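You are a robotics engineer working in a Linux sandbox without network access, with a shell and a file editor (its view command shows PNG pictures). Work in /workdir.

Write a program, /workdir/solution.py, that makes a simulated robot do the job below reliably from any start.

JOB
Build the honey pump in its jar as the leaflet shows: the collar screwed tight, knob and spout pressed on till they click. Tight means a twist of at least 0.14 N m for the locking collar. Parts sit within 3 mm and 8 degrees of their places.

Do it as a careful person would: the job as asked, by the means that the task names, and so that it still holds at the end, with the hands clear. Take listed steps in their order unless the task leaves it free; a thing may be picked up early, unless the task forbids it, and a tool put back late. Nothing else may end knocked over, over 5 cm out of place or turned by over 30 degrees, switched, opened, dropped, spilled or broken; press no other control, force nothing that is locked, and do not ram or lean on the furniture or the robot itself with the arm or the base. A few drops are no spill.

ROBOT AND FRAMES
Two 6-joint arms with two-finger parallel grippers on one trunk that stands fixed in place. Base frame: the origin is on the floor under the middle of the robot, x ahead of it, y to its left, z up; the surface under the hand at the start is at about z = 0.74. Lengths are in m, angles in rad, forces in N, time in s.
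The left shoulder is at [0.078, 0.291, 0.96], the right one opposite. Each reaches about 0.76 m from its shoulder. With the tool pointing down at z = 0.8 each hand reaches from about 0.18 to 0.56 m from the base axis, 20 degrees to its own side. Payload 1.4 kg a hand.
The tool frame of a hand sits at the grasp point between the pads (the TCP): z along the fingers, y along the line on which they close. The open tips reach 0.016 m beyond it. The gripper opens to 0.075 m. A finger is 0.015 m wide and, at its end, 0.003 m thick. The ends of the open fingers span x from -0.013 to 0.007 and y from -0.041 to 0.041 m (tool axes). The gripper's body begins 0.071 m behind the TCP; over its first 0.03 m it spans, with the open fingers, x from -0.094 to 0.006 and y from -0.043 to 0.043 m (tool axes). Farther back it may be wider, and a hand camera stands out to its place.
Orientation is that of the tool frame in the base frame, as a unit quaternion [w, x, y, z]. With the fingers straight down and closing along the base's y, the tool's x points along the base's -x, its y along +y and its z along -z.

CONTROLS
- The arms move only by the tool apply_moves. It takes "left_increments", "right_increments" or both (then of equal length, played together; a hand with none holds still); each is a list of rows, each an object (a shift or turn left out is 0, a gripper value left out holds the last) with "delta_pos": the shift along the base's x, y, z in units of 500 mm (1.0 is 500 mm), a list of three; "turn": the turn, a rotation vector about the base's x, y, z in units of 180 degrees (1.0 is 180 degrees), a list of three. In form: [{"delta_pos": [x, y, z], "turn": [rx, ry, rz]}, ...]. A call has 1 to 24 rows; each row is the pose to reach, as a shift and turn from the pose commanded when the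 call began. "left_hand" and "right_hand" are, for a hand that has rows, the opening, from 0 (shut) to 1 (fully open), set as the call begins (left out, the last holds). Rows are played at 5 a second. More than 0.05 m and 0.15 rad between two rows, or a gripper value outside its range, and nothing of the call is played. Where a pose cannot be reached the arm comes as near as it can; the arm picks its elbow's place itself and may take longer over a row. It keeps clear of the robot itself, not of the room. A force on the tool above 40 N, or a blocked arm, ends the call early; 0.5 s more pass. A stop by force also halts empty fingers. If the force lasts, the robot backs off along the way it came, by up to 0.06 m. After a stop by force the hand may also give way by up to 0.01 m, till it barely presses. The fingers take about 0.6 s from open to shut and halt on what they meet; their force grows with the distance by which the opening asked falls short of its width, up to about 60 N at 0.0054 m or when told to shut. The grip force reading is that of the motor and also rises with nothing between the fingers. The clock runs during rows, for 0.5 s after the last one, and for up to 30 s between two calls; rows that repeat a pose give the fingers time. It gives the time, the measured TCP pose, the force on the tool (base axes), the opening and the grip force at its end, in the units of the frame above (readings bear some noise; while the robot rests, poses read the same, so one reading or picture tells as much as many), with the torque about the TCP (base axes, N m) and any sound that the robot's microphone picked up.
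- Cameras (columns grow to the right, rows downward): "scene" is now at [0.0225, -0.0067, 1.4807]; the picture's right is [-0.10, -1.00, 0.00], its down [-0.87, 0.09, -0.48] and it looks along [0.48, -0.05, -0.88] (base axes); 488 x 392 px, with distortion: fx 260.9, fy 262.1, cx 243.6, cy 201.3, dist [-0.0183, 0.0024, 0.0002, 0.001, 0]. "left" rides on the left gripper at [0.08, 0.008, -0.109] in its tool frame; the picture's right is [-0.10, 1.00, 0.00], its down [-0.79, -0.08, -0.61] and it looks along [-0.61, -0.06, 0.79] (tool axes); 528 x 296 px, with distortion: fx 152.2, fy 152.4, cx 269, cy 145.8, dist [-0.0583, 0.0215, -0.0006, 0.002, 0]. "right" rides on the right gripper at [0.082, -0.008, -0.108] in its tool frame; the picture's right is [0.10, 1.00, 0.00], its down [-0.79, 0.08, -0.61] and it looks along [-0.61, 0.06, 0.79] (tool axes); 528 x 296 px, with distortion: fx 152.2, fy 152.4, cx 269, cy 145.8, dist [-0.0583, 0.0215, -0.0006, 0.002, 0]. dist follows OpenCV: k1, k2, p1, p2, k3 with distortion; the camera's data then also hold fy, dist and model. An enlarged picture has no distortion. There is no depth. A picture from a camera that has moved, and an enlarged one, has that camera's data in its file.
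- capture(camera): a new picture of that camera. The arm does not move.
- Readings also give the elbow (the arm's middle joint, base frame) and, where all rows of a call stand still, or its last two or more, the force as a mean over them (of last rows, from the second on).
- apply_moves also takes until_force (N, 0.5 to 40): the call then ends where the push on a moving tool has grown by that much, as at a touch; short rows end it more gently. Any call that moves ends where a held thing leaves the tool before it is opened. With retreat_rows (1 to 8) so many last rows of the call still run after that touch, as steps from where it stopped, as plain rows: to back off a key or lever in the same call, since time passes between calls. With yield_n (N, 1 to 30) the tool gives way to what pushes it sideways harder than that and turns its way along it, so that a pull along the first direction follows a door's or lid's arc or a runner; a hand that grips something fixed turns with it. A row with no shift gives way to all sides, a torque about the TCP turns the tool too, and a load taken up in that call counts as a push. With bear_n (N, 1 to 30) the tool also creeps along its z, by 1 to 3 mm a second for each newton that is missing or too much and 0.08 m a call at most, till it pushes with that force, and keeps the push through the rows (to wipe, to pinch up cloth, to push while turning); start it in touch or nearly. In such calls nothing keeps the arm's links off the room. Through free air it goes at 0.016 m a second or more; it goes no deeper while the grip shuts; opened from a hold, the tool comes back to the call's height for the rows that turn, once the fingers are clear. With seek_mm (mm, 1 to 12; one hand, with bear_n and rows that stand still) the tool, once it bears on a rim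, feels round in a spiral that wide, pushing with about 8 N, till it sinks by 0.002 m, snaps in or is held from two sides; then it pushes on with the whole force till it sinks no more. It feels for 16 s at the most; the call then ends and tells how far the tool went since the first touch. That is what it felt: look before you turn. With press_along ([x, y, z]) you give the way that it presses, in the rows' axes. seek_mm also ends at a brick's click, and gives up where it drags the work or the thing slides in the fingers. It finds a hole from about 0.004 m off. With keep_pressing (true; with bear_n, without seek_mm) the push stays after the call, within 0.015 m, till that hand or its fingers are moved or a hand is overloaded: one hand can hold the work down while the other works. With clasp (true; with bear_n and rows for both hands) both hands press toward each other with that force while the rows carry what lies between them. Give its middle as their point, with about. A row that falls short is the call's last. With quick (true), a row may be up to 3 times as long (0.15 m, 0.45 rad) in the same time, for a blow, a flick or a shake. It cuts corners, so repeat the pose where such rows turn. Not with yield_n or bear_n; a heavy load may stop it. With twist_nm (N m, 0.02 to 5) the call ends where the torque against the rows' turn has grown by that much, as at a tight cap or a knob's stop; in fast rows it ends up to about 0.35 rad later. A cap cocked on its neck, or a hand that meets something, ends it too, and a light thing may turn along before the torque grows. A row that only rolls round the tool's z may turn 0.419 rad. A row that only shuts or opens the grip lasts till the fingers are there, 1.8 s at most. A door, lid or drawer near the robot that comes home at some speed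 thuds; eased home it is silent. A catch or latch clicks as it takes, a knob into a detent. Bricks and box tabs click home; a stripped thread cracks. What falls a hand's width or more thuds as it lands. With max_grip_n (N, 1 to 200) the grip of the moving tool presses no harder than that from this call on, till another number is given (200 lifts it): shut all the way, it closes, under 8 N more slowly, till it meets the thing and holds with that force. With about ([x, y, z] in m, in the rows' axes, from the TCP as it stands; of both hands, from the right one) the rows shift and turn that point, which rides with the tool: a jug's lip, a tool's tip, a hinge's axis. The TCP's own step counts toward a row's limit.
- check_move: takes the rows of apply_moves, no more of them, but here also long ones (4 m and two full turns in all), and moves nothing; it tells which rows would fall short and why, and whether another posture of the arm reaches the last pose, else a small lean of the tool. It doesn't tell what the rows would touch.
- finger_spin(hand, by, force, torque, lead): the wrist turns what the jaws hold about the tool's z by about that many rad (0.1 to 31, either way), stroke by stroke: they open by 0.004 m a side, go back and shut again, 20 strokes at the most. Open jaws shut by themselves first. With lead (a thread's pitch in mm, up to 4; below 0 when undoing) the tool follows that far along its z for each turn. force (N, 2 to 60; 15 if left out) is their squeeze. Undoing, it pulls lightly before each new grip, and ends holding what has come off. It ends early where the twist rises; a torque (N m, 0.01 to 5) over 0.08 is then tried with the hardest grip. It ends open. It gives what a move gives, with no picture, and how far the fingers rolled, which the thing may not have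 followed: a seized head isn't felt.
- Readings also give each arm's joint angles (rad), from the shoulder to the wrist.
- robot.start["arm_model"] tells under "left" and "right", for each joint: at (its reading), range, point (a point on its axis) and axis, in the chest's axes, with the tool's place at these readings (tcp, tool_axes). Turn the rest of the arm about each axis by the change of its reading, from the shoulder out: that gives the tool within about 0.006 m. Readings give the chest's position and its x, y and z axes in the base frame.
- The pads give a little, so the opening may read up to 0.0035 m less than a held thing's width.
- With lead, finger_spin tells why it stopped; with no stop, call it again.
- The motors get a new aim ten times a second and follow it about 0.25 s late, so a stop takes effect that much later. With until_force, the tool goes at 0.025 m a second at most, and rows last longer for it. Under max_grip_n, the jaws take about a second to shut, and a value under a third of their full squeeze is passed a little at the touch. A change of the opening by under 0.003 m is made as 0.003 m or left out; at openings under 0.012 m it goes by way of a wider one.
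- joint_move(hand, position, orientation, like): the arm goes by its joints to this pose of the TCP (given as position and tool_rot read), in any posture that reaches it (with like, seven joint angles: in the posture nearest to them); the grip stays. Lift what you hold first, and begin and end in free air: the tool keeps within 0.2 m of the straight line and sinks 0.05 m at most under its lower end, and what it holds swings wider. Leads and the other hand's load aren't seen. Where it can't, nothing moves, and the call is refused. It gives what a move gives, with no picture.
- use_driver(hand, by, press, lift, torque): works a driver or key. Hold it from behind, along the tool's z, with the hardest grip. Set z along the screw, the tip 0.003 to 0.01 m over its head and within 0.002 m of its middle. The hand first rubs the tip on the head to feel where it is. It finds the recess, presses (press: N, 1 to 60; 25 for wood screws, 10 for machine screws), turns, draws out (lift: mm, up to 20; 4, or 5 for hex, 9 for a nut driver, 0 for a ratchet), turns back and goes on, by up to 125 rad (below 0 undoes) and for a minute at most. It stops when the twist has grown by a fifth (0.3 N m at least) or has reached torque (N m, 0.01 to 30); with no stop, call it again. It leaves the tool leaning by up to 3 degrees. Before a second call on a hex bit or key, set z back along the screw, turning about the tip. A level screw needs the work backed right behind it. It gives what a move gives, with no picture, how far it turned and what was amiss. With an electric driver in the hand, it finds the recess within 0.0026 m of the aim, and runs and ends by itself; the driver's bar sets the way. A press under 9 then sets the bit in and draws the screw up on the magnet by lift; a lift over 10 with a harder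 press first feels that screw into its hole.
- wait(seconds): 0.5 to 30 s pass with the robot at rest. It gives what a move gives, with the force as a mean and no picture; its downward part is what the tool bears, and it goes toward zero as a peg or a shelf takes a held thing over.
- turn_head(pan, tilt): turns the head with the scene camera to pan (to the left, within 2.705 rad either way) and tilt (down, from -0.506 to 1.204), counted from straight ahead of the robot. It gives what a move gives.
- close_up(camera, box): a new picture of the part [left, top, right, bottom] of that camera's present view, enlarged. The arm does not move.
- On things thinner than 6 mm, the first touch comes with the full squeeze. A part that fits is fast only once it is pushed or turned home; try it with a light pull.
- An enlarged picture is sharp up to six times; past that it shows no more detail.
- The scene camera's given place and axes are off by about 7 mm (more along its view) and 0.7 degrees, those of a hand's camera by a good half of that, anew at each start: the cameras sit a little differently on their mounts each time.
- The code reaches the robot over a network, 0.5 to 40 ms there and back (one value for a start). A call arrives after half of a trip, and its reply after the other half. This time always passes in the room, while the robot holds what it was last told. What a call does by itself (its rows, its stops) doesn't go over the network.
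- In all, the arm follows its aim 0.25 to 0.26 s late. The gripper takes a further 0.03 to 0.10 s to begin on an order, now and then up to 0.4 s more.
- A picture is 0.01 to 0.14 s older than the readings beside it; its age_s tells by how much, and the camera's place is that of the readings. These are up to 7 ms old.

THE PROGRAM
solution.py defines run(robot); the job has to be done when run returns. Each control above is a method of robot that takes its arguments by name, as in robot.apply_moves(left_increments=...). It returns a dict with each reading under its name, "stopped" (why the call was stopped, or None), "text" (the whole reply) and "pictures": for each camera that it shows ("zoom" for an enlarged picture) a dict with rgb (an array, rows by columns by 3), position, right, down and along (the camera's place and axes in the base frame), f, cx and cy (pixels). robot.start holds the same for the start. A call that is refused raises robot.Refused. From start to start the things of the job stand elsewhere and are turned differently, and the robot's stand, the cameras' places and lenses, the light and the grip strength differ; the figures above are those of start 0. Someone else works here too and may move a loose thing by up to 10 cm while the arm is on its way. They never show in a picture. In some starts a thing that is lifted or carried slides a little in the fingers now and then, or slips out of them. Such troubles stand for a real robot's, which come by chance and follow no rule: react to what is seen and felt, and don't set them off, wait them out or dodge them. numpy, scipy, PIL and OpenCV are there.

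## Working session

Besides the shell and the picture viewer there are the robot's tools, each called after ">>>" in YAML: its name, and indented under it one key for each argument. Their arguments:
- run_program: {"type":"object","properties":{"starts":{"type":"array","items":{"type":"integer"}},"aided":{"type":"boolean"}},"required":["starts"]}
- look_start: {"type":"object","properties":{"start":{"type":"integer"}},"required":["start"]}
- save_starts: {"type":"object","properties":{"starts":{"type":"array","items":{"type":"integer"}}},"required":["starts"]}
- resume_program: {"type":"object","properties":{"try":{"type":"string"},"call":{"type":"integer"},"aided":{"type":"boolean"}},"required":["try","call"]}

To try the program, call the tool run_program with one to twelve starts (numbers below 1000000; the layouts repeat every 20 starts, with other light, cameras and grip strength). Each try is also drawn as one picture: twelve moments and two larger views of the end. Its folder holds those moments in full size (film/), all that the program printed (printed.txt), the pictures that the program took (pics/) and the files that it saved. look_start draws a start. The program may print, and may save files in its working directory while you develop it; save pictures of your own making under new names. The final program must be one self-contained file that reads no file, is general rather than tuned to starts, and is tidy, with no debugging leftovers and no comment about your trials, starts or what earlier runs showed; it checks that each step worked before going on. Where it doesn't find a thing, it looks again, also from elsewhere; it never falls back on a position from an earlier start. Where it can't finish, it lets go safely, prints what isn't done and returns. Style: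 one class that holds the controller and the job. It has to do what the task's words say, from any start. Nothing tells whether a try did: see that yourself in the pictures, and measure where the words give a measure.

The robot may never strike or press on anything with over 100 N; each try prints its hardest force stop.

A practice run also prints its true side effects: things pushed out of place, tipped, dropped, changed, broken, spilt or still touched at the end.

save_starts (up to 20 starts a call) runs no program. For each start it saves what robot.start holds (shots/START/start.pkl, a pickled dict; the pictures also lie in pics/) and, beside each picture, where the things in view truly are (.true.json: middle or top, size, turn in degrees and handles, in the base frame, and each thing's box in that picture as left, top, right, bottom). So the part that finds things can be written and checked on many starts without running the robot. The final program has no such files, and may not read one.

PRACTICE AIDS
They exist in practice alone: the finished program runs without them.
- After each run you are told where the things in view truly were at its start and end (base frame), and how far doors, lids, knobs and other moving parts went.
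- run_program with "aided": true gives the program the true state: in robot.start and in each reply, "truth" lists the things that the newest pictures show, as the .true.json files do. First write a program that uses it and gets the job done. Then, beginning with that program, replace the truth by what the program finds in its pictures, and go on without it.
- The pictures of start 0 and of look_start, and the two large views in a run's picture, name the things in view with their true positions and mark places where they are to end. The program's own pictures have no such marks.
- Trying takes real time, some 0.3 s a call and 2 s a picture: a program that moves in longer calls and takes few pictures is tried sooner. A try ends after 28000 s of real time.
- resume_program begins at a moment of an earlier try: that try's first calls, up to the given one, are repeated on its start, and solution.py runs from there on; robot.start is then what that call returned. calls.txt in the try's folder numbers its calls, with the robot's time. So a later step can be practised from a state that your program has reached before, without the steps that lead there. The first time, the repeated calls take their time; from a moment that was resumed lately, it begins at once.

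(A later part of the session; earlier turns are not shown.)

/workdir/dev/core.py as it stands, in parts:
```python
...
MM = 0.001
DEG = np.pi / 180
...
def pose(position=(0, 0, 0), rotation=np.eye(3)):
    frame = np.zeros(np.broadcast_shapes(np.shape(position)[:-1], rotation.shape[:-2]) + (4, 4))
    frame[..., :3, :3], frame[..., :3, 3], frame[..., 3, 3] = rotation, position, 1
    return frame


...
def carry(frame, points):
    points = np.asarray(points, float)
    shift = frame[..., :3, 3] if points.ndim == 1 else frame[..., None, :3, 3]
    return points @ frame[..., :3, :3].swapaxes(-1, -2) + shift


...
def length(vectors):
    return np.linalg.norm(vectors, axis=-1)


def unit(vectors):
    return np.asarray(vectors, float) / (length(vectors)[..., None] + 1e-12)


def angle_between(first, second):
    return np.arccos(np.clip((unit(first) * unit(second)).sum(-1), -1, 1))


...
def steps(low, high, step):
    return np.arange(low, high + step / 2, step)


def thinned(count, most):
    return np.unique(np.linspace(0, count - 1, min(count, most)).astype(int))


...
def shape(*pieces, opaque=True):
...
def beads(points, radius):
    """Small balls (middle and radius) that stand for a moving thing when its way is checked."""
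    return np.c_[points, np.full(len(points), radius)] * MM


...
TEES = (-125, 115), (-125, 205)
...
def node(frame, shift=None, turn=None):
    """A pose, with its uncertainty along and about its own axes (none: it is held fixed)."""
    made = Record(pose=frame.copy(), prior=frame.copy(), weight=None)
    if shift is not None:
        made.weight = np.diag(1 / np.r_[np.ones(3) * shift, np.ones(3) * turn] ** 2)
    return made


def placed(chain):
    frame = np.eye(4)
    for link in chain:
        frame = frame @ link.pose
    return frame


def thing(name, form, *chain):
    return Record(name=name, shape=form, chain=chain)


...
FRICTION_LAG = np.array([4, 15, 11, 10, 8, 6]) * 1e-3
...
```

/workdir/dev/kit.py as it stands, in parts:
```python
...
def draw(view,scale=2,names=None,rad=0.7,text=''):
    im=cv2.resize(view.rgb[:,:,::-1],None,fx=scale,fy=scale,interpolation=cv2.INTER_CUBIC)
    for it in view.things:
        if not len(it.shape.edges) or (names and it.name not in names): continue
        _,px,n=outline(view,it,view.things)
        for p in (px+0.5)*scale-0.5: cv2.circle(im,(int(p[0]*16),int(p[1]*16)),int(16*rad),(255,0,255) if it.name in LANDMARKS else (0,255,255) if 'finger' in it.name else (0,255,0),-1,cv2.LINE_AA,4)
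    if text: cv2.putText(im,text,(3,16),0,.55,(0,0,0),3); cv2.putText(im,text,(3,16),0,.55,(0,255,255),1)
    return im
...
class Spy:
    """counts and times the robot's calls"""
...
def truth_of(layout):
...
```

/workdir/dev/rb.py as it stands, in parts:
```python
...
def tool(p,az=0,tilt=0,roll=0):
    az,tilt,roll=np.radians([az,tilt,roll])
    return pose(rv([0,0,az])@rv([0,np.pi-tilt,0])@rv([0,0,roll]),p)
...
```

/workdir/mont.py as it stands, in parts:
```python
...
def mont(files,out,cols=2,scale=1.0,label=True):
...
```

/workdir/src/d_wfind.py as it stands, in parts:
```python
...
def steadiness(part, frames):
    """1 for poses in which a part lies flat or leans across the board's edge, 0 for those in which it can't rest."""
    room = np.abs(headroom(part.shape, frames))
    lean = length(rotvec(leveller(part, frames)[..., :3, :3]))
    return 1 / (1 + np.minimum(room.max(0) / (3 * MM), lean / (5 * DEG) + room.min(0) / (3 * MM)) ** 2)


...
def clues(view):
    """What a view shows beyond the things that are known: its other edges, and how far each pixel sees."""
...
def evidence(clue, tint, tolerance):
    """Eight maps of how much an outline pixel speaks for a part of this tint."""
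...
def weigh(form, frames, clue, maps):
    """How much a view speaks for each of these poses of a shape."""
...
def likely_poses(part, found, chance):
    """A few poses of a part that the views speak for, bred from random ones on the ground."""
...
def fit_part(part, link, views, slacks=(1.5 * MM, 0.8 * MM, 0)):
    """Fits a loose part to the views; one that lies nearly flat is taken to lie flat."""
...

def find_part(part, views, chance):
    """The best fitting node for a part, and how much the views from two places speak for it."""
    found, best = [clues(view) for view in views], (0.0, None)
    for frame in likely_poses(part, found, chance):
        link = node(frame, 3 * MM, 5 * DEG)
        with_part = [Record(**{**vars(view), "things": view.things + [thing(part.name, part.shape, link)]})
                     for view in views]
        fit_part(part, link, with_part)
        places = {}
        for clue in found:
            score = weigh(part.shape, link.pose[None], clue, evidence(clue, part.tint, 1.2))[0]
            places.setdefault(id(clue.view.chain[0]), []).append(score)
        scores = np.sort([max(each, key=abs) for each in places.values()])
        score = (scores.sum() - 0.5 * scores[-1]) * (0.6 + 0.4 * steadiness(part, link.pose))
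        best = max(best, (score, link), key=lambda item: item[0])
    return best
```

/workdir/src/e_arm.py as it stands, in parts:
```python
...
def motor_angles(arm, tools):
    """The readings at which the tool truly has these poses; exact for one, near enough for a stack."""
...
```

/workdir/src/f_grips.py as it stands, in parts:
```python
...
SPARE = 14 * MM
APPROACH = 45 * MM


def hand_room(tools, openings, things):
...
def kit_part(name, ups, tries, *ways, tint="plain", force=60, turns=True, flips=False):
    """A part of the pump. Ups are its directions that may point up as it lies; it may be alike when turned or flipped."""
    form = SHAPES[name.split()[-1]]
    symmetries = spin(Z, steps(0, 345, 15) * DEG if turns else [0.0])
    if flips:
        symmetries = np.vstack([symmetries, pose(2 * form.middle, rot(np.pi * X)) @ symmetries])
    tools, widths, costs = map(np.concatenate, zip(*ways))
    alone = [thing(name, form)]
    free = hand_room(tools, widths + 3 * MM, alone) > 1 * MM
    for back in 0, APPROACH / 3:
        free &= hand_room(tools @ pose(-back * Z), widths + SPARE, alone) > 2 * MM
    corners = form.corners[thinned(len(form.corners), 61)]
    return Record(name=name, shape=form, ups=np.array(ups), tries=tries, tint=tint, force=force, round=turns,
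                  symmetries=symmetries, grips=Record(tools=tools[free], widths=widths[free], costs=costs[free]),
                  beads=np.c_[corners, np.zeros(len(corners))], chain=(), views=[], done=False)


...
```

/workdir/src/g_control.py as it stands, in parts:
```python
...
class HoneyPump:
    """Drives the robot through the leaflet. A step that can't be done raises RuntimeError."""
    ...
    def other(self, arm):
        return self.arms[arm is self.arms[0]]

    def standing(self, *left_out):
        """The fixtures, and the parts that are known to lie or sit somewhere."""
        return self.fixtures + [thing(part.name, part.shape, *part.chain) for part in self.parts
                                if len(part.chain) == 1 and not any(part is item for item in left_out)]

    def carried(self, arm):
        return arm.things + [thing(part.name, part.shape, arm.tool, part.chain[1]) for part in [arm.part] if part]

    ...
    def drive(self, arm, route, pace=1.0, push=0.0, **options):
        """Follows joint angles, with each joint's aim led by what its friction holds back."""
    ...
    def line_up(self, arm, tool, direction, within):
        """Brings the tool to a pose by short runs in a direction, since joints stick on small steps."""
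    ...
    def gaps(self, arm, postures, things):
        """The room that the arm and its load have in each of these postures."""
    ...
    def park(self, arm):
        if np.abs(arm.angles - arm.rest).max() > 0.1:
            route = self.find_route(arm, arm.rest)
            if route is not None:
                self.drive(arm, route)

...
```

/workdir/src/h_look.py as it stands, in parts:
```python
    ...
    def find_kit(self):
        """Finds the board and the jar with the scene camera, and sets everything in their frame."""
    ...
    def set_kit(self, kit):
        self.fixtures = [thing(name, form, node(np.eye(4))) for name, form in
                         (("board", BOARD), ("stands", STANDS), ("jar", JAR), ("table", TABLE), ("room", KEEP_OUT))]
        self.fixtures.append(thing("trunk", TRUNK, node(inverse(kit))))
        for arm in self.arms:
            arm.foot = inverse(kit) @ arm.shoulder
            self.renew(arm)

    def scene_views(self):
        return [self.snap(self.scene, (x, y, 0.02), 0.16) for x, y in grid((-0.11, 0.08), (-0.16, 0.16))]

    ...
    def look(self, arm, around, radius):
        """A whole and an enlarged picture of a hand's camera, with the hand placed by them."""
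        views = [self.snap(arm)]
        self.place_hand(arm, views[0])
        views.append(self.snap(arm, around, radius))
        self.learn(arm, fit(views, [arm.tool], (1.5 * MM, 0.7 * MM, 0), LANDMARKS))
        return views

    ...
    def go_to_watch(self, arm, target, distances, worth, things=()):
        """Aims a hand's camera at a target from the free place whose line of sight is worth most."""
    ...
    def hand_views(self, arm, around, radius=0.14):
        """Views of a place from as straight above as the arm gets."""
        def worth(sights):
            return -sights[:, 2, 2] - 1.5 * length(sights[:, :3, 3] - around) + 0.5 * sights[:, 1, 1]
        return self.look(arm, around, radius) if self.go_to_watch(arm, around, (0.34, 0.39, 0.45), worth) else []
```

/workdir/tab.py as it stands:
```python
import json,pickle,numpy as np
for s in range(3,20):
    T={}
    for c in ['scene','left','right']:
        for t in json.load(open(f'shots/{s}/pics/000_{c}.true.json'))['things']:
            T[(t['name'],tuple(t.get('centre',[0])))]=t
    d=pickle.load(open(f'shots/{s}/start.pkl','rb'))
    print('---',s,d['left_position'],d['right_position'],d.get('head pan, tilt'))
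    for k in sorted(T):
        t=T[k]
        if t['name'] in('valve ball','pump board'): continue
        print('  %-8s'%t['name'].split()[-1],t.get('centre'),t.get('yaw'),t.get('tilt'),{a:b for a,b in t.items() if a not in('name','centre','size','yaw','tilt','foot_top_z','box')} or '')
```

```bash
cd /workdir && cat src/g_control.py src/h_look.py; cat dev/kit.py; cat build.py; cat solution.py
```

```text
# ---------------------------------------------------------------- the controller and the job

class HoneyPump:
    """Drives the robot through the leaflet. A step that can't be done raises RuntimeError."""

    def __init__(self, robot):
        self.robot = robot
        self.reply = robot.start
        self.arms = [self.make_arm(name, side) for name, side in SIDES.items()]
        self.scene = Record(name="scene", lens=robot.start["pictures"]["scene"], chain=None)
        self.fixtures = []
        self.parts = kit_parts()
        self.kit = Record(**{part.name.replace(" ", "_"): part for part in self.parts})
        self.chance = np.random.default_rng(0)

    def make_arm(self, name, side):
        lens, shoulder = self.reply["pictures"][name], pose((0.06, 0.3 * side, 0.96))
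        told = self.told_tool(name)
        arm = Record(name=name, side=side, lens=lens, shoulder=shoulder, foot=shoulder, flaws=FLAW_MEAN,
                     doubt=np.diag(FLAW_SPREAD ** 2), flank=np.zeros(6), way=np.ones(6), trim=SAG, part=None,
                     angles=joint_angles(inverse(shoulder) @ told), width=FULL_OPENING, placed=False,
                     mount=node(inverse(told) @ told_camera(lens), 4 * MM, 0.1 * DEG))
        arm.rest = joint_angles(tool_pose((0.19, 0.2 * side, 0.07), 0.8 * side, 0.15))
        self.renew(arm)
        return arm

    # ---- readings

    def told_tool(self, name):
        turn = Rotation.from_quat(np.roll(self.reply[name + "_tool_rot"], -1))
        return pose(self.reply[name + "_position"], turn.as_matrix())

    def take(self, reply):
        self.reply = reply
        for arm in self.arms:
            angles = joint_angles(inverse(arm.shoulder) @ self.told_tool(arm.name))
            moved = length(tool_at(angles)[:3, 3] - tool_at(arm.angles)[:3, 3]) > 0.15 * MM
            width, arm.width = arm.width, reply[arm.name + "_width"]
            if moved or abs(width - arm.width) > 0.15 * MM or np.abs(angles - arm.angles).max() > 0.004:
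                note_travel(arm, angles)
                self.renew(arm)

    def renew(self, arm):
        """Gives the arm new nodes for where it is now; earlier views keep the ones that they saw."""
        tool, _, doubt = tool_doubt(arm)
        arm.tool = node(tool)
        arm.tool.weight = np.linalg.inv(doubt)
        arm.chain = arm.tool, arm.mount
        frames = true_links(arm, arm.angles)
        arm.things = [thing(arm.name + " finger", FINGER_SHAPES[side], arm.tool, node(pose(side * arm.width / 2 * Y)))
                      for side in (-1, 1)]
        arm.things += [thing("palm", PALM, arm.tool)]
        arm.things += [thing("limb", form, node(frames[k])) for k, form in LIMB_SHAPES.items()]

    def other(self, arm):
        return self.arms[arm is self.arms[0]]

    def standing(self, *left_out):
        """The fixtures, and the parts that are known to lie or sit somewhere."""
        return self.fixtures + [thing(part.name, part.shape, *part.chain) for part in self.parts
                                if len(part.chain) == 1 and not any(part is item for item in left_out)]

    def carried(self, arm):
        return arm.things + [thing(part.name, part.shape, arm.tool, part.chain[1]) for part in [arm.part] if part]

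    def things(self):
        return self.standing() + self.carried(self.arms[0]) + self.carried(self.arms[1])

    # ---- moving

    def send(self, arm, aims, **options):
        """Plays joint aims as rows; tells whether all of them were played."""
        for first in range(0, len(aims), 24):
            start, tools = tool_at(arm.aim), tool_at(np.array(aims[first:first + 24]))
            rows = [{"delta_pos": ((tool - start)[:3, 3] / 0.5).tolist(),
                     "turn": (rotvec(tool[:3, :3] @ start[:3, :3].T) / np.pi).tolist()} for tool in tools]
            self.take(self.robot.apply_moves(**{arm.name + "_increments": rows}, **options))
            arm.aim = aims[first:first + 24][-1]
            if self.reply["stopped"] or "out of reach" in self.reply["text"]:
                self.jump(arm, arm.angles)
                return False
        return True

    def jump(self, arm, angles):
        """A move by absolute pose, after which the robot's aim is known again."""
        angles = np.clip(angles, JOINT_LOW, JOINT_HIGH)
        tool, side = arm.shoulder @ tool_at(angles), arm.side
        turn = np.roll(Rotation.from_matrix(tool[:3, :3]).as_quat(), 1)
        like = [-side * angles[0], angles[1], 0.0, angles[2], angles[3], np.pi / 2 + side * angles[4], -side * angles[5]]
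        self.take(self.robot.joint_move(hand=arm.name, position=tool[:3, 3].tolist(), orientation=turn.tolist(),
                                        like=list(map(float, like))))
        arm.aim = arm.wanted = angles

    def drive(self, arm, route, pace=1.0, push=0.0, **options):
        """Follows joint angles, with each joint's aim led by what its friction holds back."""
        aims = [arm.aim]
        for there in route:
            way = np.where(np.abs(there - arm.wanted) > 1e-3, np.sign(there - arm.wanted), arm.way)
            lead = way * FRICTION_LAG + arm.trim + push
            if (way != arm.way).any():
                aims += row_aims(aims[-1], arm.wanted + lead, 1.0)
            aims += row_aims(aims[-1], there + lead, pace)
            arm.wanted, arm.way = there, way
        return self.send(arm, aims[1:], **options)

    def line(self, arm, tool):
        """Joint angles along the straight line from where the tool was sent last to a pose."""
        start = true_links(arm, arm.wanted)[6]
        count = 1 + int(length(twist(start, tool) * (1, 1, 1, 0.1, 0.1, 0.1)) / (10 * MM))
        return [motor_angles(arm, between(start, tool, k / count)) for k in range(1, count + 1)]

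    def glide(self, arm, tool, pace=0.25, **options):
        return self.drive(arm, self.line(arm, tool), pace, **options)

    def line_up(self, arm, tool, direction, within):
        """Brings the tool to a pose by short runs in a direction, since joints stick on small steps."""
        for _ in range(7):
            goal, start = (motor_angles(arm, pose(-back * direction) @ tool) for back in (0, 8 * MM))
            way = np.where(goal > start, 1, -1)
            self.drive(arm, [start - 0.6 * way * FRICTION_LAG, *np.linspace(start, goal, 4)[1:]], 0.6)
            miss = (arm.tool.pose - tool)[:3, 3]
            if length(np.cross(miss, direction)) < within and length(miss) < 1.5 * MM + within:
                return
            arm.trim = np.clip(arm.trim + 0.6 * (goal - arm.angles), -FRICTION_LAG - 0.01, FRICTION_LAG + 0.01)

    def gaps(self, arm, postures, things):
        """The room that the arm and its load have in each of these postures."""
        frames = true_links(arm, postures)
        gaps = [clearance(frames[:, k], balls, things) for k, balls in LIMB_BEADS.items()]
        gaps.append(hand_room(frames[:, 6], arm.width, things))
        if arm.part:
            gaps.append(clearance(frames[:, 6] @ arm.part.chain[1].pose, arm.part.beads, things))
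        return np.min(gaps, 0)

    def find_route(self, arm, goal):
        """The shortest way through free air over a few postures of raised arm, or None."""
        things = self.standing() + self.carried(self.other(arm))
        ends = np.array([arm.angles, goal])
        lifts = [end + (0, -up, out, (up - out) * keep, 0, 0) for end in (*ends, ends.mean(0))
                 for up, out in ((0.12, 0), (0.3, 0), (0.3, -0.25), (0.5, 0.3), (0.7, 0.2)) for keep in (0, 1)]
        stops = np.clip(np.vstack([ends, arm.rest, lifts]), JOINT_LOW, JOINT_HIGH)
        stops[:2] = ends
        tips = tool_at(stops)[:, :3, 3]
        room = self.gaps(arm, ends, things) - 1.5 * MM
        costs = length((stops[:, None] - stops) * (1, 1, 0.7, 0.4, 0.3, 0.2)) + 0.1
        checked = {}
        while True:
            total, before = dijkstra(costs, indices=0, return_predecessors=True)
            if not np.isfinite(total[1]):
                return None
            order = [1]
            while order[0]:
                order.insert(0, before[order[0]])
            for a, b in zip(order, order[1:]):
                if (a, b) not in checked:
                    postures = np.linspace(stops[a], stops[b], 3 + int(costs[a, b] / 0.025))
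                    from_ends = length(tool_at(postures)[:, None, :3, 3] - tips[:2])
                    needed = np.minimum((room + 0.15 * from_ends).min(1), 22 * MM)
                    checked[a, b] = (self.gaps(arm, postures, things) > needed).all()
                if not checked[a, b]:
                    costs[a, b] = np.inf
                    break
            else:
                return stops[order[1:]]

    def travel(self, arm, goal):
        """Takes the arm to joint angles through free air; the other arm makes way if it has to."""
        route = self.find_route(arm, goal)
        if route is None:
            self.park(self.other(arm))
            route = self.find_route(arm, goal)
        arm.trim = SAG
        if route is None or not self.drive(arm, route, 0.7 if arm.part else 1.0):
            raise RuntimeError(f"the {arm.name} arm did not get through")

    def park(self, arm):
        if np.abs(arm.angles - arm.rest).max() > 0.1:
            route = self.find_route(arm, arm.rest)
            if route is not None:
                self.drive(arm, route)

    def set_fingers(self, arm, opening, force=200):
        self.send(arm, [arm.aim], **{arm.name + "_hand": float(np.clip(opening / FULL_OPENING, 0, 1))},
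                  max_grip_n=force)

    # ---- looking

    def snap(self, camera, around=None, radius=0.0):
        """A picture of a camera: the whole of it, or the enlarged surroundings of a point."""
        if around is None:
            picture = self.robot.capture(camera=camera.name)["pictures"][camera.name]
        else:
            box = zoom_box(camera.lens, carry(inverse(placed(camera.chain)), around), radius)
            picture = self.robot.close_up(camera=camera.name, box=box)["pictures"]["zoom"]
        view = make_view(picture)
        view.camera, view.chain, view.things = camera, camera.chain or view.chain, self.things()
        return view

    def find_kit(self):
        """Finds the board and the jar with the scene camera, and sets everything in their frame."""
        for arm in self.arms:
            self.jump(arm, arm.rest)
        for gaze in None, (0.0, 0.95), (0.6, 0.95), (-0.6, 0.95):
            if gaze and "head pan, tilt" in self.reply:
                self.take(self.robot.turn_head(pan=gaze[0], tilt=gaze[1]))
            self.scene.chain = None
            view = self.snap(self.scene)
            for guess in board_guesses(view):
                self.set_kit(guess)
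                camera = node(inverse(guess) @ view.told, 30 * MM, 2 * DEG)
                view.chain, view.things, self.scene.chain = (camera,), self.things(), (camera,)
                motions = pose(grid(*[steps(-24, 24, 4) * MM] * 2, [0])) @ spin(Z, steps(-3, 3, 1) * DEG)[:, None]
                lock_on([view], camera, inverse(camera.pose) @ motions.reshape(-1, 4, 4) @ camera.pose, 10 * MM)
                views = self.scene_views()
                fit(views, [camera], np.array([5, 3, 2, 1, 0, 0]) * MM, LANDMARKS)
                if kit_agreement(views) > 0.4:
                    yaw = rot(rotvec(view.told[:3, :3] @ camera.pose[:3, :3].T) * Z)
                    self.set_kit(pose(view.told[:3, 3] - yaw @ camera.pose[:3, 3], yaw))
                    return views
        raise RuntimeError("the board with the jar was not found")

    def set_kit(self, kit):
        self.fixtures = [thing(name, form, node(np.eye(4))) for name, form in
                         (("board", BOARD), ("stands", STANDS), ("jar", JAR), ("table", TABLE), ("room", KEEP_OUT))]
        self.fixtures.append(thing("trunk", TRUNK, node(inverse(kit))))
        for arm in self.arms:
            arm.foot = inverse(kit) @ arm.shoulder
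            self.renew(arm)

    def scene_views(self):
        return [self.snap(self.scene, (x, y, 0.02), 0.16) for x, y in grid((-0.11, 0.08), (-0.16, 0.16))]

    def place_hand(self, arm, view):
        """Places a hand by a whole picture of its camera; the first time, also the camera on the hand."""
        if not arm.placed:
            shifts = pose(grid(*[steps(-10, 10, 1) * MM] * 3))
            tool, fingers = arm.tool.pose, [arm.name + " finger"]
            views = [view, self.snap(arm, carry(tool, -0.012 * Z), 0.035)]
            scores = sum(try_motions(each, tool @ shifts @ inverse(tool), 2.0, fingers) for each in views)
            arm.mount.pose = inverse(shifts[scores.argmax()]) @ arm.mount.prior
            fit(views, [arm.mount], np.array([2, 1, 0.5, 0]) * MM, fingers)
            turns = pose(rotation=rot(grid(*[steps(-12, 12, 1) * DEG] * 2, steps(-7.5, 7.5, 2.5) * DEG)))
            motions = pose(np.outer((-0.015, 0, 0.015), Z))[:, None] @ turns
            eye = pose(arm.mount.pose[:3, 3])
            arm.placed = lock_on([view], arm.tool, eye @ motions.reshape(-1, 4, 4) @ inverse(eye), 10 * MM) > 0.35
            if not arm.placed:
                raise RuntimeError(f"the {arm.name} camera did not make out the kit")
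        doubt = np.sqrt(np.diag(np.linalg.inv(arm.tool.weight)))
        slack = np.clip(2 * length(doubt[:3]) + 0.4 * length(doubt[3:]), 2 * MM, 10 * MM)
        return fit([view], [arm.tool], slack * np.array([1, 0.6, 0.3, 0]), LANDMARKS)

    def look(self, arm, around, radius):
        """A whole and an enlarged picture of a hand's camera, with the hand placed by them."""
        views = [self.snap(arm)]
        self.place_hand(arm, views[0])
        views.append(self.snap(arm, around, radius))
        self.learn(arm, fit(views, [arm.tool], (1.5 * MM, 0.7 * MM, 0), LANDMARKS))
        return views

    def learn(self, arm, information):
        floor = np.diag(np.repeat([0.25 * MM, 0.06 * DEG], 3) ** 2)
        learn_flaws(arm, arm.tool.pose, np.linalg.inv(np.linalg.inv(information + np.eye(6)) + floor))
        arm.tool.prior, arm.tool.weight = arm.tool.pose, np.linalg.inv(tool_doubt(arm)[2])

    def go_to_watch(self, arm, target, distances, worth, things=()):
        """Aims a hand's camera at a target from the free place whose line of sight is worth most."""
        heading, slope, distance, roll = grid(steps(-165, 180, 15) * DEG, steps(0, 70, 10) * DEG, distances,
                                              steps(-90, 90, 30) * DEG).T
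        sights = tool_pose(target, heading, slope, roll) @ pose(-np.outer(distance, Z))
        tools = sights @ spin(Y, 15 * DEG) @ pose(-arm.mount.pose[:3, 3])
        postures = motor_angles(arm, tools)
        scores = worth(sights) - 0.03 * length(postures - arm.angles)
        usable = np.flatnonzero((leeway(postures) > 0.05) & (tools[:, 2, 3] > 0.12) & np.isfinite(scores))
        things = self.standing() + self.carried(self.other(arm)) + list(things)
        for batch in np.array_split(usable[np.argsort(-scores[usable])], 1 + len(usable) // 40):
            batch = batch[~hidden(np.asarray(target), sights[batch, :3, 3], things, start=30 * MM)]
            for k in batch[self.gaps(arm, postures[batch], things) > 28 * MM] if len(batch) else ():
                route = self.find_route(arm, postures[k])
                if route is not None:
                    return self.drive(arm, route)
        return False

    def hand_views(self, arm, around, radius=0.14):
        """Views of a place from as straight above as the arm gets."""
        def worth(sights):
            return -sights[:, 2, 2] - 1.5 * length(sights[:, :3, 3] - around) + 0.5 * sights[:, 1, 1]
        return self.look(arm, around, radius) if self.go_to_watch(arm, around, (0.34, 0.39, 0.45), worth) else []
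"""dev helpers: drawing, logging, truth"""
import sys,time,pickle,os,json,glob,traceback
sys.path.insert(0,'/workdir'); sys.path.insert(0,'/workdir/dev')
import core
from core import *
from mont import mont
np.set_printoptions(precision=4,suppress=True,linewidth=170)
def draw(view,scale=2,names=None,rad=0.7,text=''):
    im=cv2.resize(view.rgb[:,:,::-1],None,fx=scale,fy=scale,interpolation=cv2.INTER_CUBIC)
    for it in view.things:
        if not len(it.shape.edges) or (names and it.name not in names): continue
        _,px,n=outline(view,it,view.things)
        for p in (px+0.5)*scale-0.5: cv2.circle(im,(int(p[0]*16),int(p[1]*16)),int(16*rad),(255,0,255) if it.name in LANDMARKS else (0,255,255) if 'finger' in it.name else (0,255,0),-1,cv2.LINE_AA,4)
    if text: cv2.putText(im,text,(3,16),0,.55,(0,0,0),3); cv2.putText(im,text,(3,16),0,.55,(0,255,255),1)
    return im
def mm(t): return np.r_[t[...,:3]*1000,t[...,3:]/DEG].round(1)
class Spy:
    """counts and times the robot's calls"""
    def __init__(s,robot): s.r=robot; s.start=robot.start; s.Refused=robot.Refused; s.n=0; s.t={}; s.truth={}; s.tape=[robot.start]
    def __getattr__(s,name):
        f=getattr(s.r,name)
        def call(**kw):
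            t=time.time(); r=f(**kw); s.n+=1; e=s.t.setdefault(name,[0,0]); e[0]+=1; e[1]=round(e[1]+time.time()-t,1)
            for k in r.get('truth') or []: s.truth[k['name'].split()[-1]]=k
            s.tape.append((name,kw,r))
            s.now=r.get('time_s',0)
            return r
        return call
def truth_of(layout):
    f=f'/tmp/truth{layout}.pkl'
    if not os.path.exists(f):
        T={}
        for g in glob.glob('/workdir/shots/*/pics/*.true.json'):
            if int(g.split('/')[3])%20==layout:
                for t in json.load(open(g))['things']: T.setdefault(t['name'].split()[-1],t)
        pickle.dump(T,open(f,'wb'))
    return pickle.load(open(f,'rb'))
def slim(v): return Record(**{k:x for k,x in v.__dict__.items() if k not in('tensor','distances','camera')},cam=v.camera.name)

class Replay:
    def __init__(s,run):
        s.tape=pickle.load(open(f'/workdir/runs/{run}/tape.pkl','rb')); s.start=s.tape[0]; s.k=0; s.Refused=KeyError
    def __getattr__(s,name):
        def call(**kw):
            s.k+=1; n,_,r=s.tape[s.k]; assert n==name,(s.k,n,name); return r
        return call
def revive(v):
    """recompute the tensor of a slimmed view"""
    w=make_view(dict(rgb=v.rgb,f=v.focal[0],fy=v.focal[1],cx=v.centre[0]+.5,cy=v.centre[1]+.5,position=v.told[:3,3],right=v.told[:3,0],down=v.told[:3,1],along=v.told[:3,2]))
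    v.tensor=w.tensor; v.camera=Record(name=v.cam); return v
def crops(V,point,radius=.06,size=230,names=None,most=6):
    """enlarged crops around a world point from the views that show it"""
    out=[]
    for v in V:
        p=carry(inverse(placed(v.chain)),point); c=project(v,p); r=v.focal[0]*radius/max(p[2],.01)
        if p[2]<=0 or (c<0).any() or (c>v.size).any(): continue
        s=size/2/r; im=cv2.warpAffine(v.rgb[:,:,::-1],np.array([[s,0,size/2-s*c[0]],[0,s,size/2-s*c[1]]]),(size,size),flags=cv2.INTER_CUBIC)
        for it in v.things:
            if len(it.shape.edges) and (it.name in names if names else True):
                for q in (outline(v,it,v.things)[1]-c)*s+size/2:
                    if (abs(q)<2000).all(): cv2.circle(im,(int(q[0]*16),int(q[1]*16)),9,(255,0,255) if it.name in LANDMARKS else (0,255,255) if 'finger' in it.name else (0,255,0),-1,cv2.LINE_AA,4)
        out.append((-r,im))
    out=[im for _,im in sorted(out,key=lambda t:t[0])][:most]
    return out+[np.zeros((size,size,3),np.uint8)]*(most-len(out))
import glob,sys
src=''.join(open(f).read() for f in sorted(glob.glob('/workdir/src/*.py')))
open('/workdir/dev/core.py','w').write(src)
if len(sys.argv)>1 and sys.argv[1]=='final': open('/workdir/solution.py','w').write(src)
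print(src.count('\n'),'lines; longest',max(map(len,src.split('\n'))))
import sys; sys.path.insert(0,'/workdir/dev')
from kit import *
def run(robot):
    spy=Spy(robot); J=HoneyPump(spy); J.find_kit(); arm=J.arms[0]; V=[]
    J.hand_views(arm,np.array([-.1,.16,.02]))
    tgt=np.array([.477-.565,.053+.085,.0275])
    for d in ((-1,0,.5),(-.3,1,.6),(-.5,.5,1.2)):
        if J.go_to_watch(arm,tgt,(.22,.26,.3),lambda e,r: 3*unit(e-tgt)@unit(d)-3*length(e-tgt)-.1*abs(r)):
            V+=J.look(arm,tgt,.1)+[J.snap(arm,tgt,.035)]; print(placed(arm.chain)[:3,3])
    mont([draw(v,1.3,rad=.4) for v in V[2::3]],'views.png',2,1)
    pickle.dump([slim(v) for v in V],open('spring.pkl','wb'))
```

```bash
cd /workdir && cat dev/survey_run.py; cat dev/det.py; python3 tab.py | head -80; ls runs runs/018* | head -60
```

```text
import sys; sys.path.insert(0,'/workdir/dev')
from kit import *
def run(robot):
    t0=time.time(); spy=Spy(robot); J=HoneyPump(spy)
    try:
        V=J.find_kit(); print('kit %.2f'%kit_agreement(V),inverse(J.fixtures[-1].chain[0].pose)[:3,3])
        for arm in J.arms:
            for x in(-.11,.07):
                f=arm.flaws.copy()
                vs=J.hand_views(arm,np.array([x,.19*arm.side,.02])); V+=vs
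                if vs: V.append(J.snap(arm,np.array([x*1.2,0,0]),.1))
                print(arm.name,'%.2f'%kit_agreement(vs),'corr',mm(twist(true_links(arm,arm.angles,f)[6],arm.tool.pose)))
            J.park(arm)
        mont([draw(v,1,rad=.6) for v in V],'views.png',4,1)
        pickle.dump(dict(views=[slim(v) for v in V],arms=J.arms,fixtures=J.fixtures),open('survey.pkl','wb'))
    except Exception: traceback.print_exc(file=sys.stdout)
    pickle.dump(spy.tape,open('tape.pkl','wb'))
import sys; sys.path.insert(0,'/workdir/dev')
from kit import *
import os; 
runs=sorted(glob.glob('runs/018_*')+glob.glob('runs/019_*'),key=lambda r:int(r.split('start')[1])%20)
sel=[int(a) for a in sys.argv[1:]]
bad=[]
for run in runs:
    lay=int(run.split('start')[1])%20
    if lay not in sel: continue
    D=pickle.load(open(run+'/survey.pkl','rb')); V=[revive(v) for v in D['views']]
    V=V[:4]+V[5::3]+V[6::3]
    for v in V:
        for it in v.things:
            f=it.shape; f.opaque=True
    T=truth_of(lay); o=np.array(T['jar']['centre'])*(1,1,0)+(0,0,.754)
    for tee in TEES:
        b=thing('ball',SHAPES['ball'],node(pose(np.r_[tee,14]*MM)))
        for v in V: v.things=v.things+[b]
    chance=np.random.default_rng(0); out=f'{lay:2d} '; t0=time.time()
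    for part in kit_parts():
        a,n=find_part(part,V,chance)
        if n is None: out+=f'| {part.name[:4]} NONE '; continue
        it=thing(part.name,part.shape,n)
        for v in V: v.things.append(it)
        F=it.chain[0].pose; e=length(carry(F,part.shape.middle)+o-T[part.name]['centre'])/MM; tilt=angle_between(F[:3,2],Z)/DEG; tt=T[part.name].get('tilt',0)
        if part.name in('ring','spring'): tilt=min(tilt,180-tilt); tt=min(tt,180-tt)
        if e>4 or abs(tilt-tt)>12: bad+=crops(V,np.array(T[part.name]['centre'])-o,part.shape.reach*1.6,names=list(SHAPES))
        out+=f"| {part.name[:4]} {a:.2f} {e:4.1f} {tilt-tt:3.0f}{'!!' if e>4 or abs(tilt-tt)>8 else '  '}"
    print(out,'%.0fs'%(time.time()-t0),flush=True)
mont(bad,f'/tmp/bad{sel[0]}.png',6,1)
--- 3 [0.2766, 0.4443, 0.9962] [0.2856, -0.1719, 0.9963] [-0.311, 1.07]
  t-shirt  [0.4, -0.505, 0.784] None None {'corners': [[0.483, -0.602, 0.742], [0.492, -0.442, 0.786], [0.299, -0.44, 0.746], [0.312, -0.614, 0.749]], 'top_z': 0.882, 'own_corners': [[0.304, -0.523, 0.742], [0.415, -0.489, 0.741], [0.306, -0.603, 0.749], [0.324, -0.443, 0.741]], 'lies_open': 0.12, 'neck': [0.506, -0.535, 0.746]}
  jar      [0.415, -0.085, 0.799] -90.0 0 
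  lid      [0.492, -0.3, 0.768] 6.0 0 
  collar   [0.228, -0.26, 0.761] -5.0 24 
  ring     [0.336, -0.082, 0.759] -25.0 0 
  body     [0.421, 0.097, 0.81] -10.0 0 
  knob     [0.367, -0.341, 0.766] 110.0 0 
  plunger  [0.451, 0.179, 0.796] -64.0 0 
  spout    [0.238, -0.356, 0.752] -119.0 105 
  spring   [0.538, 0.128, 0.767] -32.0 0 
--- 4 [0.2651, 0.0744, 0.9968] [0.3279, -0.2211, 0.9969] [-0.257, 1.005]
  t-shirt  [0.5, -0.555, 0.784] None None {'corners': [[0.583, -0.652, 0.742], [0.592, -0.492, 0.786], [0.399, -0.49, 0.746], [0.412, -0.664, 0.749]], 'top_z': 0.882, 'own_corners': [[0.404, -0.573, 0.742], [0.515, -0.539, 0.741], [0.406, -0.653, 0.749], [0.424, -0.493, 0.741]], 'lies_open': 0.12, 'neck': [0.606, -0.585, 0.746]}
  jar      [0.515, -0.135, 0.799] -90.0 0 
  lid      [0.55, -0.31, 0.768] -90.0 0 
  collar   [0.641, -0.246, 0.761] 117.0 25 
  ring     [0.325, -0.159, 0.745] 28.0 0 
  body     [0.695, 0.123, 0.759] 128.0 90 
  knob     [0.371, -0.097, 0.766] 16.0 0 
  plunger  [0.55, -0.032, 0.796] -107.0 0 
  spout    [0.438, -0.345, 0.766] 122.0 105 
  spring   [0.427, 0.047, 0.781] -79.0 0 
--- 5 [0.2259, 0.5015, 0.9957] [0.2663, -0.0548, 0.9969] [-0.208, 0.96]
  jar      [0.565, 0.065, 0.799] -90.0 0 
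  lid      [0.6, -0.11, 0.768] -90.0 0 
  collar   [0.386, -0.206, 0.76] -30.0 23 
  ring     [0.47, -0.222, 0.745] -41.0 0 
  body     [0.618, 0.223, 0.81] 170.0 0 
  knob     [0.407, 0.131, 0.766] -49.0 0 
  plunger  [0.467, 0.233, 0.796] -36.0 0 
  spout    [0.475, -0.106, 0.766] -57.0 105 
--- 6 [0.2634, 0.4591, 1.0237] [0.2993, -0.1463, 0.9965] [-0.428, 1.138]
  jar      [0.515, -0.085, 0.799] -90.0 0 
  lid      [0.562, -0.31, 0.768] 48.0 0 
  ring     [0.423, -0.215, 0.759] 116.0 0 
  body     [0.613, 0.1, 0.81] 26.0 0 
  knob     [0.376, -0.022, 0.766] 75.0 0 
  plunger  [0.538, 0.154, 0.796] 150.0 0 
  spout    [0.341, -0.245, 0.76] -176.0 113 
  spring   [0.425, 0.157, 0.781] 116.0 0 
--- 7 [0.3118, 0.1167, 0.9967] [0.305, -0.1428, 1.0012] [-0.028, 1.058]
  t-shirt  [0.45, -0.455, 0.784] None None {'corners': [[0.533, -0.552, 0.742], [0.542, -0.392, 0.786], [0.349, -0.39, 0.746], [0.362, -0.564, 0.749]], 'top_z': 0.882, 'own_corners': [[0.354, -0.473, 0.742], [0.465, -0.439, 0.741], [0.356, -0.553, 0.749], [0.374, -0.393, 0.741]], 'lies_open': 0.12, 'neck': [0.556, -0.485, 0.746]}
  jar      [0.465, -0.035, 0.799] -90.0 0 
  lid      [0.538, -0.269, 0.768] 153.0 0 
  collar   [0.284, -0.111, 0.762] -45.0 32 
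  ring     [0.313, -0.179, 0.759] -174.0 0 
  body     [0.549, 0.233, 0.81] 109.0 0 
  knob     [0.574, -0.073, 0.766] -167.0 0 
  plunger  [0.593, 0.062, 0.782] -167.0 0 
  spout    [0.291, -0.027, 0.757] 171.0 74 
  spring   [0.387, 0.071, 0.781] -114.0 0 
--- 8 [0.2573, 0.0774, 1.0207] [0.2975, -0.1507, 0.9959] [-0.321, 1.033]
  jar      [0.465, -0.135, 0.799] -90.0 0 
  lid      [0.539, -0.349, 0.768] -137.0 0 
  collar   [0.262, -0.302, 0.762] 84.0 90 
  body     [0.477, 0.077, 0.81] 14.0 0 
  plunger  [0.409, 0.154, 0.782] 155.0 0 
  spout    [0.317, -0.387, 0.761] -50.0 91 
  spring   [0.314, 0.025, 0.781] -135.0 0 
--- 9 [0.2708, 0.0512, 0.9973] [0.3247, -0.2272, 0.9961] [-0.38, 1.004]
  jar      [0.515, -0.185, 0.799] -90.0 0 
  lid      [0.564, -0.38, 0.768] 127.0 0 
  collar   [0.356, -0.33, 0.767] -176.0 0 
  ring     [0.425, -0.136, 0.759] -97.0 0 
  body     [0.41, 0.084, 0.81] 174.0 0 
  knob     [0.645, -0.233, 0.752] 101.0 0 
  plunger  [0.431, -0.006, 0.796] 148.0 0 
  spout    [0.346, -0.449, 0.754] -147.0 112 
  spring   [0.62, -0.08, 0.781] -118.0 0 
--- 10 [0.2907, 0.4219, 0.9927] [0.2292, -0.4983, 0.9941] [-0.307, 1.045]
  t-shirt  [0.5, -0.555, 0.784] None None {'corners': [[0.583, -0.652, 0.742], [0.592, -0.492, 0.786], [0.399, -0.49, 0.746], [0.412, -0.664, 0.749]], 'top_z': 0.882, 'own_corners': [[0.404, -0.573, 0.742], [0.515, -0.539, 0.741], [0.406, -0.653, 0.749], [0.424, -0.493, 0.741]], 'lies_open': 0.12, 'neck': [0.606, -0.585, 0.746]}
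  lid      [0.636, -0.23, 0.766] -88.0 14 
  collar   [0.328, -0.27, 0.761] -160.0 25 
  ring     [0.48, -0.299, 0.759] -29.0 0 
  body     [0.523, 0.098, 0.81] 105.0 0 
  knob     [0.545, -0.263, 0.766] -163.0 0 
  plunger  [0.587, 0.013, 0.796] -60.0 0 
  spout    [0.396, -0.389, 0.766] 77.0 105 
  spring   [0.442, 0.123, 0.781] -158.0 0 
--- 11 [0.2598, 0.0816, 0.9968] [0.2898, -0.1644, 0.9962] [-0.356, 1.051]
runs:
002_start1
003_start1
007_start1
008_start1
009_start1
010_start1
011_start1
012_start2
012_start3
013_start3
014_start2
014_start3
015_start3
016_start3
017_start3
018_start0
018_start1
018_start2
018_start3
018_start4
018_start5
018_start6
018_start7
018_start8
018_start9
019_start10
019_start11
019_start12
019_start13
019_start14
019_start16
019_start18
019_start19
019_start55
019_start57
020_start1

runs/018_start0:
calls.txt
film
film.png
pics
printed.txt
solution.py
survey.pkl
tape.pkl
views.png

runs/018_start1:
calls.txt
film
film.png
pics
printed.txt
solution.py
survey.pkl
tape.pkl
views.png
Exception ignored on flushing sys.stdout:
BrokenPipeError: [Errno 32] Broken pipe
```

View /workdir/start0/pics/000_scene.png

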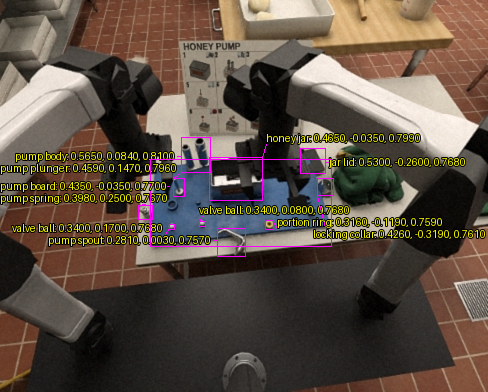

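```bash
cd /workdir && python3 - <<'EOF'
import re
p='src/d_wfind.py'; s=open(p).read()
a=s.index('def find_part(')
s=s[:a]+'''def showing(views, part, *chain):
    """The same views, with a part taken to be at the end of this chain, or with none, left out."""
    added = [thing(part.name, part.shape, *chain)] if chain else []
    return [Record(**{**vars(view), "things": [item for item in view.things if item.name != part.name] + added})
            for view in views]


def support(part, frame, clue):
    return weigh(part.shape, frame[None], clue, evidence(clue, part.tint, 1.2))[0]


def best_fit(part, frames, found):
    """The best fitting node for a part from these poses on, and how much views from several places speak for it."""
    best = 0.0, None
    for frame in frames:
        link = node(frame, 3 * MM, 5 * DEG)
        fit_part(part, link, showing([clue.view for clue in found], part, link))
        places = {}
        for clue in found:
            places.setdefault(id(clue.view.chain[0]), []).append(support(part, link.pose, clue))
        scores = np.sort([max(each, key=abs) for each in places.values()])
        score = (scores.sum() - 0.5 * scores[-1]) * (0.6 + 0.4 * steadiness(part, link.pose))
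        best = max(best, (score, link), key=lambda item: item[0])
    return best
'''
open(p,'w').write(s)

p='src/f_grips.py'; s=open(p).read()
s=s.replace('''    corners = form.corners[thinned(len(form.corners), 61)]
''','''    points = np.vstack([form.corners, form.edges[form.edges[:, 6] == 0, :3]])
''').replace('''beads=np.c_[corners, np.zeros(len(corners))], chain=(), views=[], done=False)''','''beads=beads(points[thinned(len(points), 97)] / MM, 0), chain=(), views=[], done=False,
                  guesses=[pose(np.r_[tee, 14] * MM) for tee in TEES if "ball" in name])''')
s=s.replace('''APPROACH = 45 * MM
''','''APPROACH = 45 * MM
GAZES = unit([(0, 0, -1), (0.3, -1, -1), (0.3, 1, -1), (1, 0, -1)])
''')
open(p,'w').write(s)

p='src/h_look.py'; s=open(p).read()
a=s.index('    def hand_views(')
s=s[:a].rstrip()+'\n'
s=s.replace('''                    self.set_kit(pose(view.told[:3, 3] - yaw @ camera.pose[:3, 3], yaw))
                    return views
''','''                    self.set_kit(pose(view.told[:3, 3] - yaw @ camera.pose[:3, 3], yaw))
                    self.scene.chain = node(camera.pose, 0.5 * MM, 0.05 * DEG),
                    return
''')
open(p,'w').write(s)

p='src/g_control.py'; s=open(p).read()
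a=s.index('    def line_up('); b=s.index('    def gaps(')
s=s[:a]+'''    def line_up(self, arm, tool, direction, within):
        """Brings the tool to a pose by short runs in a direction, since joints stick on small steps."""
        for run in range(8):
            miss = (arm.tool.pose - tool)[:3, 3]
            if length(np.cross(miss, direction)) < within and length(miss) < 1.5 * MM + within:
                return
            goal, start = (motor_angles(arm, pose(-back * direction) @ tool) for back in (0, 8 * MM))
            if run:
                arm.trim = np.clip(arm.trim + 0.6 * (goal - arm.angles), -FRICTION_LAG - 0.01, FRICTION_LAG + 0.01)
            way = np.where(goal > start, 1, -1)
            self.drive(arm, [start - 0.6 * way * FRICTION_LAG, *np.linspace(start, goal, 4)[1:]], 0.6)

'''+s[b:]
open(p,'w').write(s)
EOF
cat > src/i_survey.py <<'EOF'

    # ---- finding the parts

    def look_over(self, gaze):
        """Views of the whole board from the scene camera, and from both hands along a line of sight."""
        for arm in self.arms:
            self.park(arm)
        views = self.scene_views()
        for arm in self.arms:
            for x in -0.11, 0.08:
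                around = np.array([x, 0.11 * arm.side, 0.02])
                if self.go_to_watch(arm, around, (0.34, 0.39, 0.45),
                                    lambda sights: sights[:, :3, 2] @ gaze + 0.5 * np.abs(sights[:, 1, 1] * gaze[2])):
                    views += self.look(arm, around, 0.135)[1:]
            self.park(arm)
        return views

    def survey(self, gaze, views):
        """Adds views of the board to these, and places every loose part that they show."""
        views = views + self.look_over(gaze)
        loose = [part for part in self.parts if not part.done and len(part.chain) < 2]
        for part in loose:
            part.guesses = [placed(part.chain)] if part.chain else part.guesses
            part.chain, views = (), showing(views, part)
        order = "knob ring lid body collar spout plunger spring ball".split()
        for afresh, enough in (False, 0.45), (True, 0.2):
            for part in sorted(loose, key=lambda part: order.index(part.name.split()[-1])):
                if not part.chain and (afresh or part.guesses):
                    found = [clues(view) for view in views]
                    frames = [*part.guesses, *(likely_poses(part, found, self.chance) if afresh else ())]
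                    part.score, link = best_fit(part, frames, found)
                    if part.score > enough:
                        part.chain, views = (link,), showing(views, part, link)
        for part in loose:
            part.views = views
        return views

    def confirm(self, arm, part):
        """Refines a loose part's place by a hand's camera; one that isn't there is forgotten."""
        link, form = part.chain[0], part.shape
        view = self.look(arm, carry(link.pose, form.middle), form.reach + 30 * MM)[1]
        clue = clues(showing([view], part)[0])
        link.prior, part.views = link.pose, part.views + [view]
        fit_part(part, link, [view], (3 * MM, 2 * MM))
        fit_part(part, link, showing(part.views, part, link))
        part.score = support(part, link.pose, clue)
        if part.score < 0.12:
            part.chain, part.views, part.guesses = (), [view], []
        return bool(part.chain)

    def inspect(self, part):
        """Has a close look at a loose part, from a side from which it has not been seen yet."""
        middle = carry(placed(part.chain), part.shape.middle)
        seen = unit([middle - placed(view.chain)[:3, 3] for view in part.views])

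        def worth(sights):
            return np.minimum(angle_between(sights[:, None, :3, 2], seen).min(1), 0.6)
        for arm in sorted(self.arms, key=lambda arm: length(arm.foot[:3, 3] - middle)):
            if not arm.part and self.go_to_watch(arm, middle, (0.26, 0.32, 0.4), worth, self.standing(part)):
                return self.confirm(arm, part)
        return True

    def locate(self, part):
        views = []
        for gaze in GAZES:
            if part.chain and self.inspect(part):
                return
            views = self.survey(gaze, views + part.views[-1:] * (len(part.views) == 1))
        if not part.chain or not self.inspect(part):
            raise RuntimeError(f"the {part.name} was not found")
EOF
python3 - <<'EOF'
p='/workdir/src/h_look.py'; s=open(p).read()
s=s.replace('''    def go_to_watch(self, arm, target, distances, worth, things=()):
        """Aims a hand's camera at a target from the free place whose line of sight is worth most."""''','''    def go_to_watch(self, arm, target, distances, worth, screens=()):
        """Aims a hand's camera at a target from the free place whose line of sight is worth most."""''')
s=s.replace('''        scores = worth(sights) - 0.03 * length(postures - arm.angles)
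''','''        scores = worth(sights) - 1.5 * distance - 0.03 * length(postures - arm.angles)
''')
s=s.replace('''        things = self.standing() + self.carried(self.other(arm)) + list(things)
''','''        things = self.standing() + self.carried(self.other(arm))
        screens = [*screens, *self.other(arm).things]
''')
s=s.replace("sights[batch, :3, 3], things, start=30 * MM)]","sights[batch, :3, 3], screens, start=10 * MM)]")
open(p,'w').write(s)
EOF
cat > dev/job.py <<'EOF'
"""dev harness: logs the methods, saves overlays and states"""
import sys; sys.path.insert(0,'/workdir/dev')
from kit import *
import kit
SHOTS=[]; CPU={}
def truth_err(J,part):
    T=truth_of(J.layout); n=part.name.split()[-1]
    if n not in T or n=='ball' or 'jar' not in T or not part.chain: return ''
    o=np.array(T['jar']['centre'])*(1,1,0)+(0,0,.754); F=placed(part.chain)
    tilt=angle_between(F[:3,2],Z)/DEG; tt=T[n].get('tilt',0)
    if n in('ring','spring'): tilt=min(tilt,180-tilt); tt=min(tt,180-tt)
    return '%.1f/%.0f'%(length(carry(F,part.shape.middle)+o-T[n]['centre'])/MM,tilt-tt)
def layout_of(): return int(os.getcwd().split('start')[-1].split('_')[0])%20
def save_state(J,name):
    r,rep=J.robot,J.reply; J.robot=None
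    pickle.dump((J,r.n),open(name+'.pkl','wb')); J.robot=r; print(f'== state {name} at call {r.n}')
def load_state(path,spy):
    J,n=pickle.load(open(path,'rb')); J.robot=spy; spy.n=n; return J
EOF
cat > solution.py <<'EOF'
import sys; sys.path.insert(0,'/workdir/dev')
from job import *
def run(robot):
    t0=time.time(); spy=Spy(robot); J=HoneyPump(spy); J.layout=layout_of()
    try:
        J.find_kit(); V=J.survey(GAZES[0],[])
        print('t %.0f'%(time.time()-t0),' | '.join(f'{p.name[:6]} {p.score:.2f} {truth_err(J,p)}' for p in J.parts))
        mont([draw(v,1,rad=.6) for v in V],'views.png',4,1)
        out=[]; ims=[]
        for p in J.parts:
            if p.chain:
                ok=J.inspect(p); out.append(f'{p.name[:6]} {p.score:.2f} {truth_err(J,p)}'); ims.append(draw(p.views[-1],1,rad=.6,text=out[-1]))
        print('t %.0f'%(time.time()-t0),' | '.join(out)); mont(ims,'close.png',4,1)
        for a in J.arms: J.park(a)
        for p in J.parts: p.views=[]
        save_state(J,'survey')
    except Exception: traceback.print_exc(file=sys.stdout)
    print(spy.t)
EOF
python3 build.py
```

```text
1339 lines; longest 122
```

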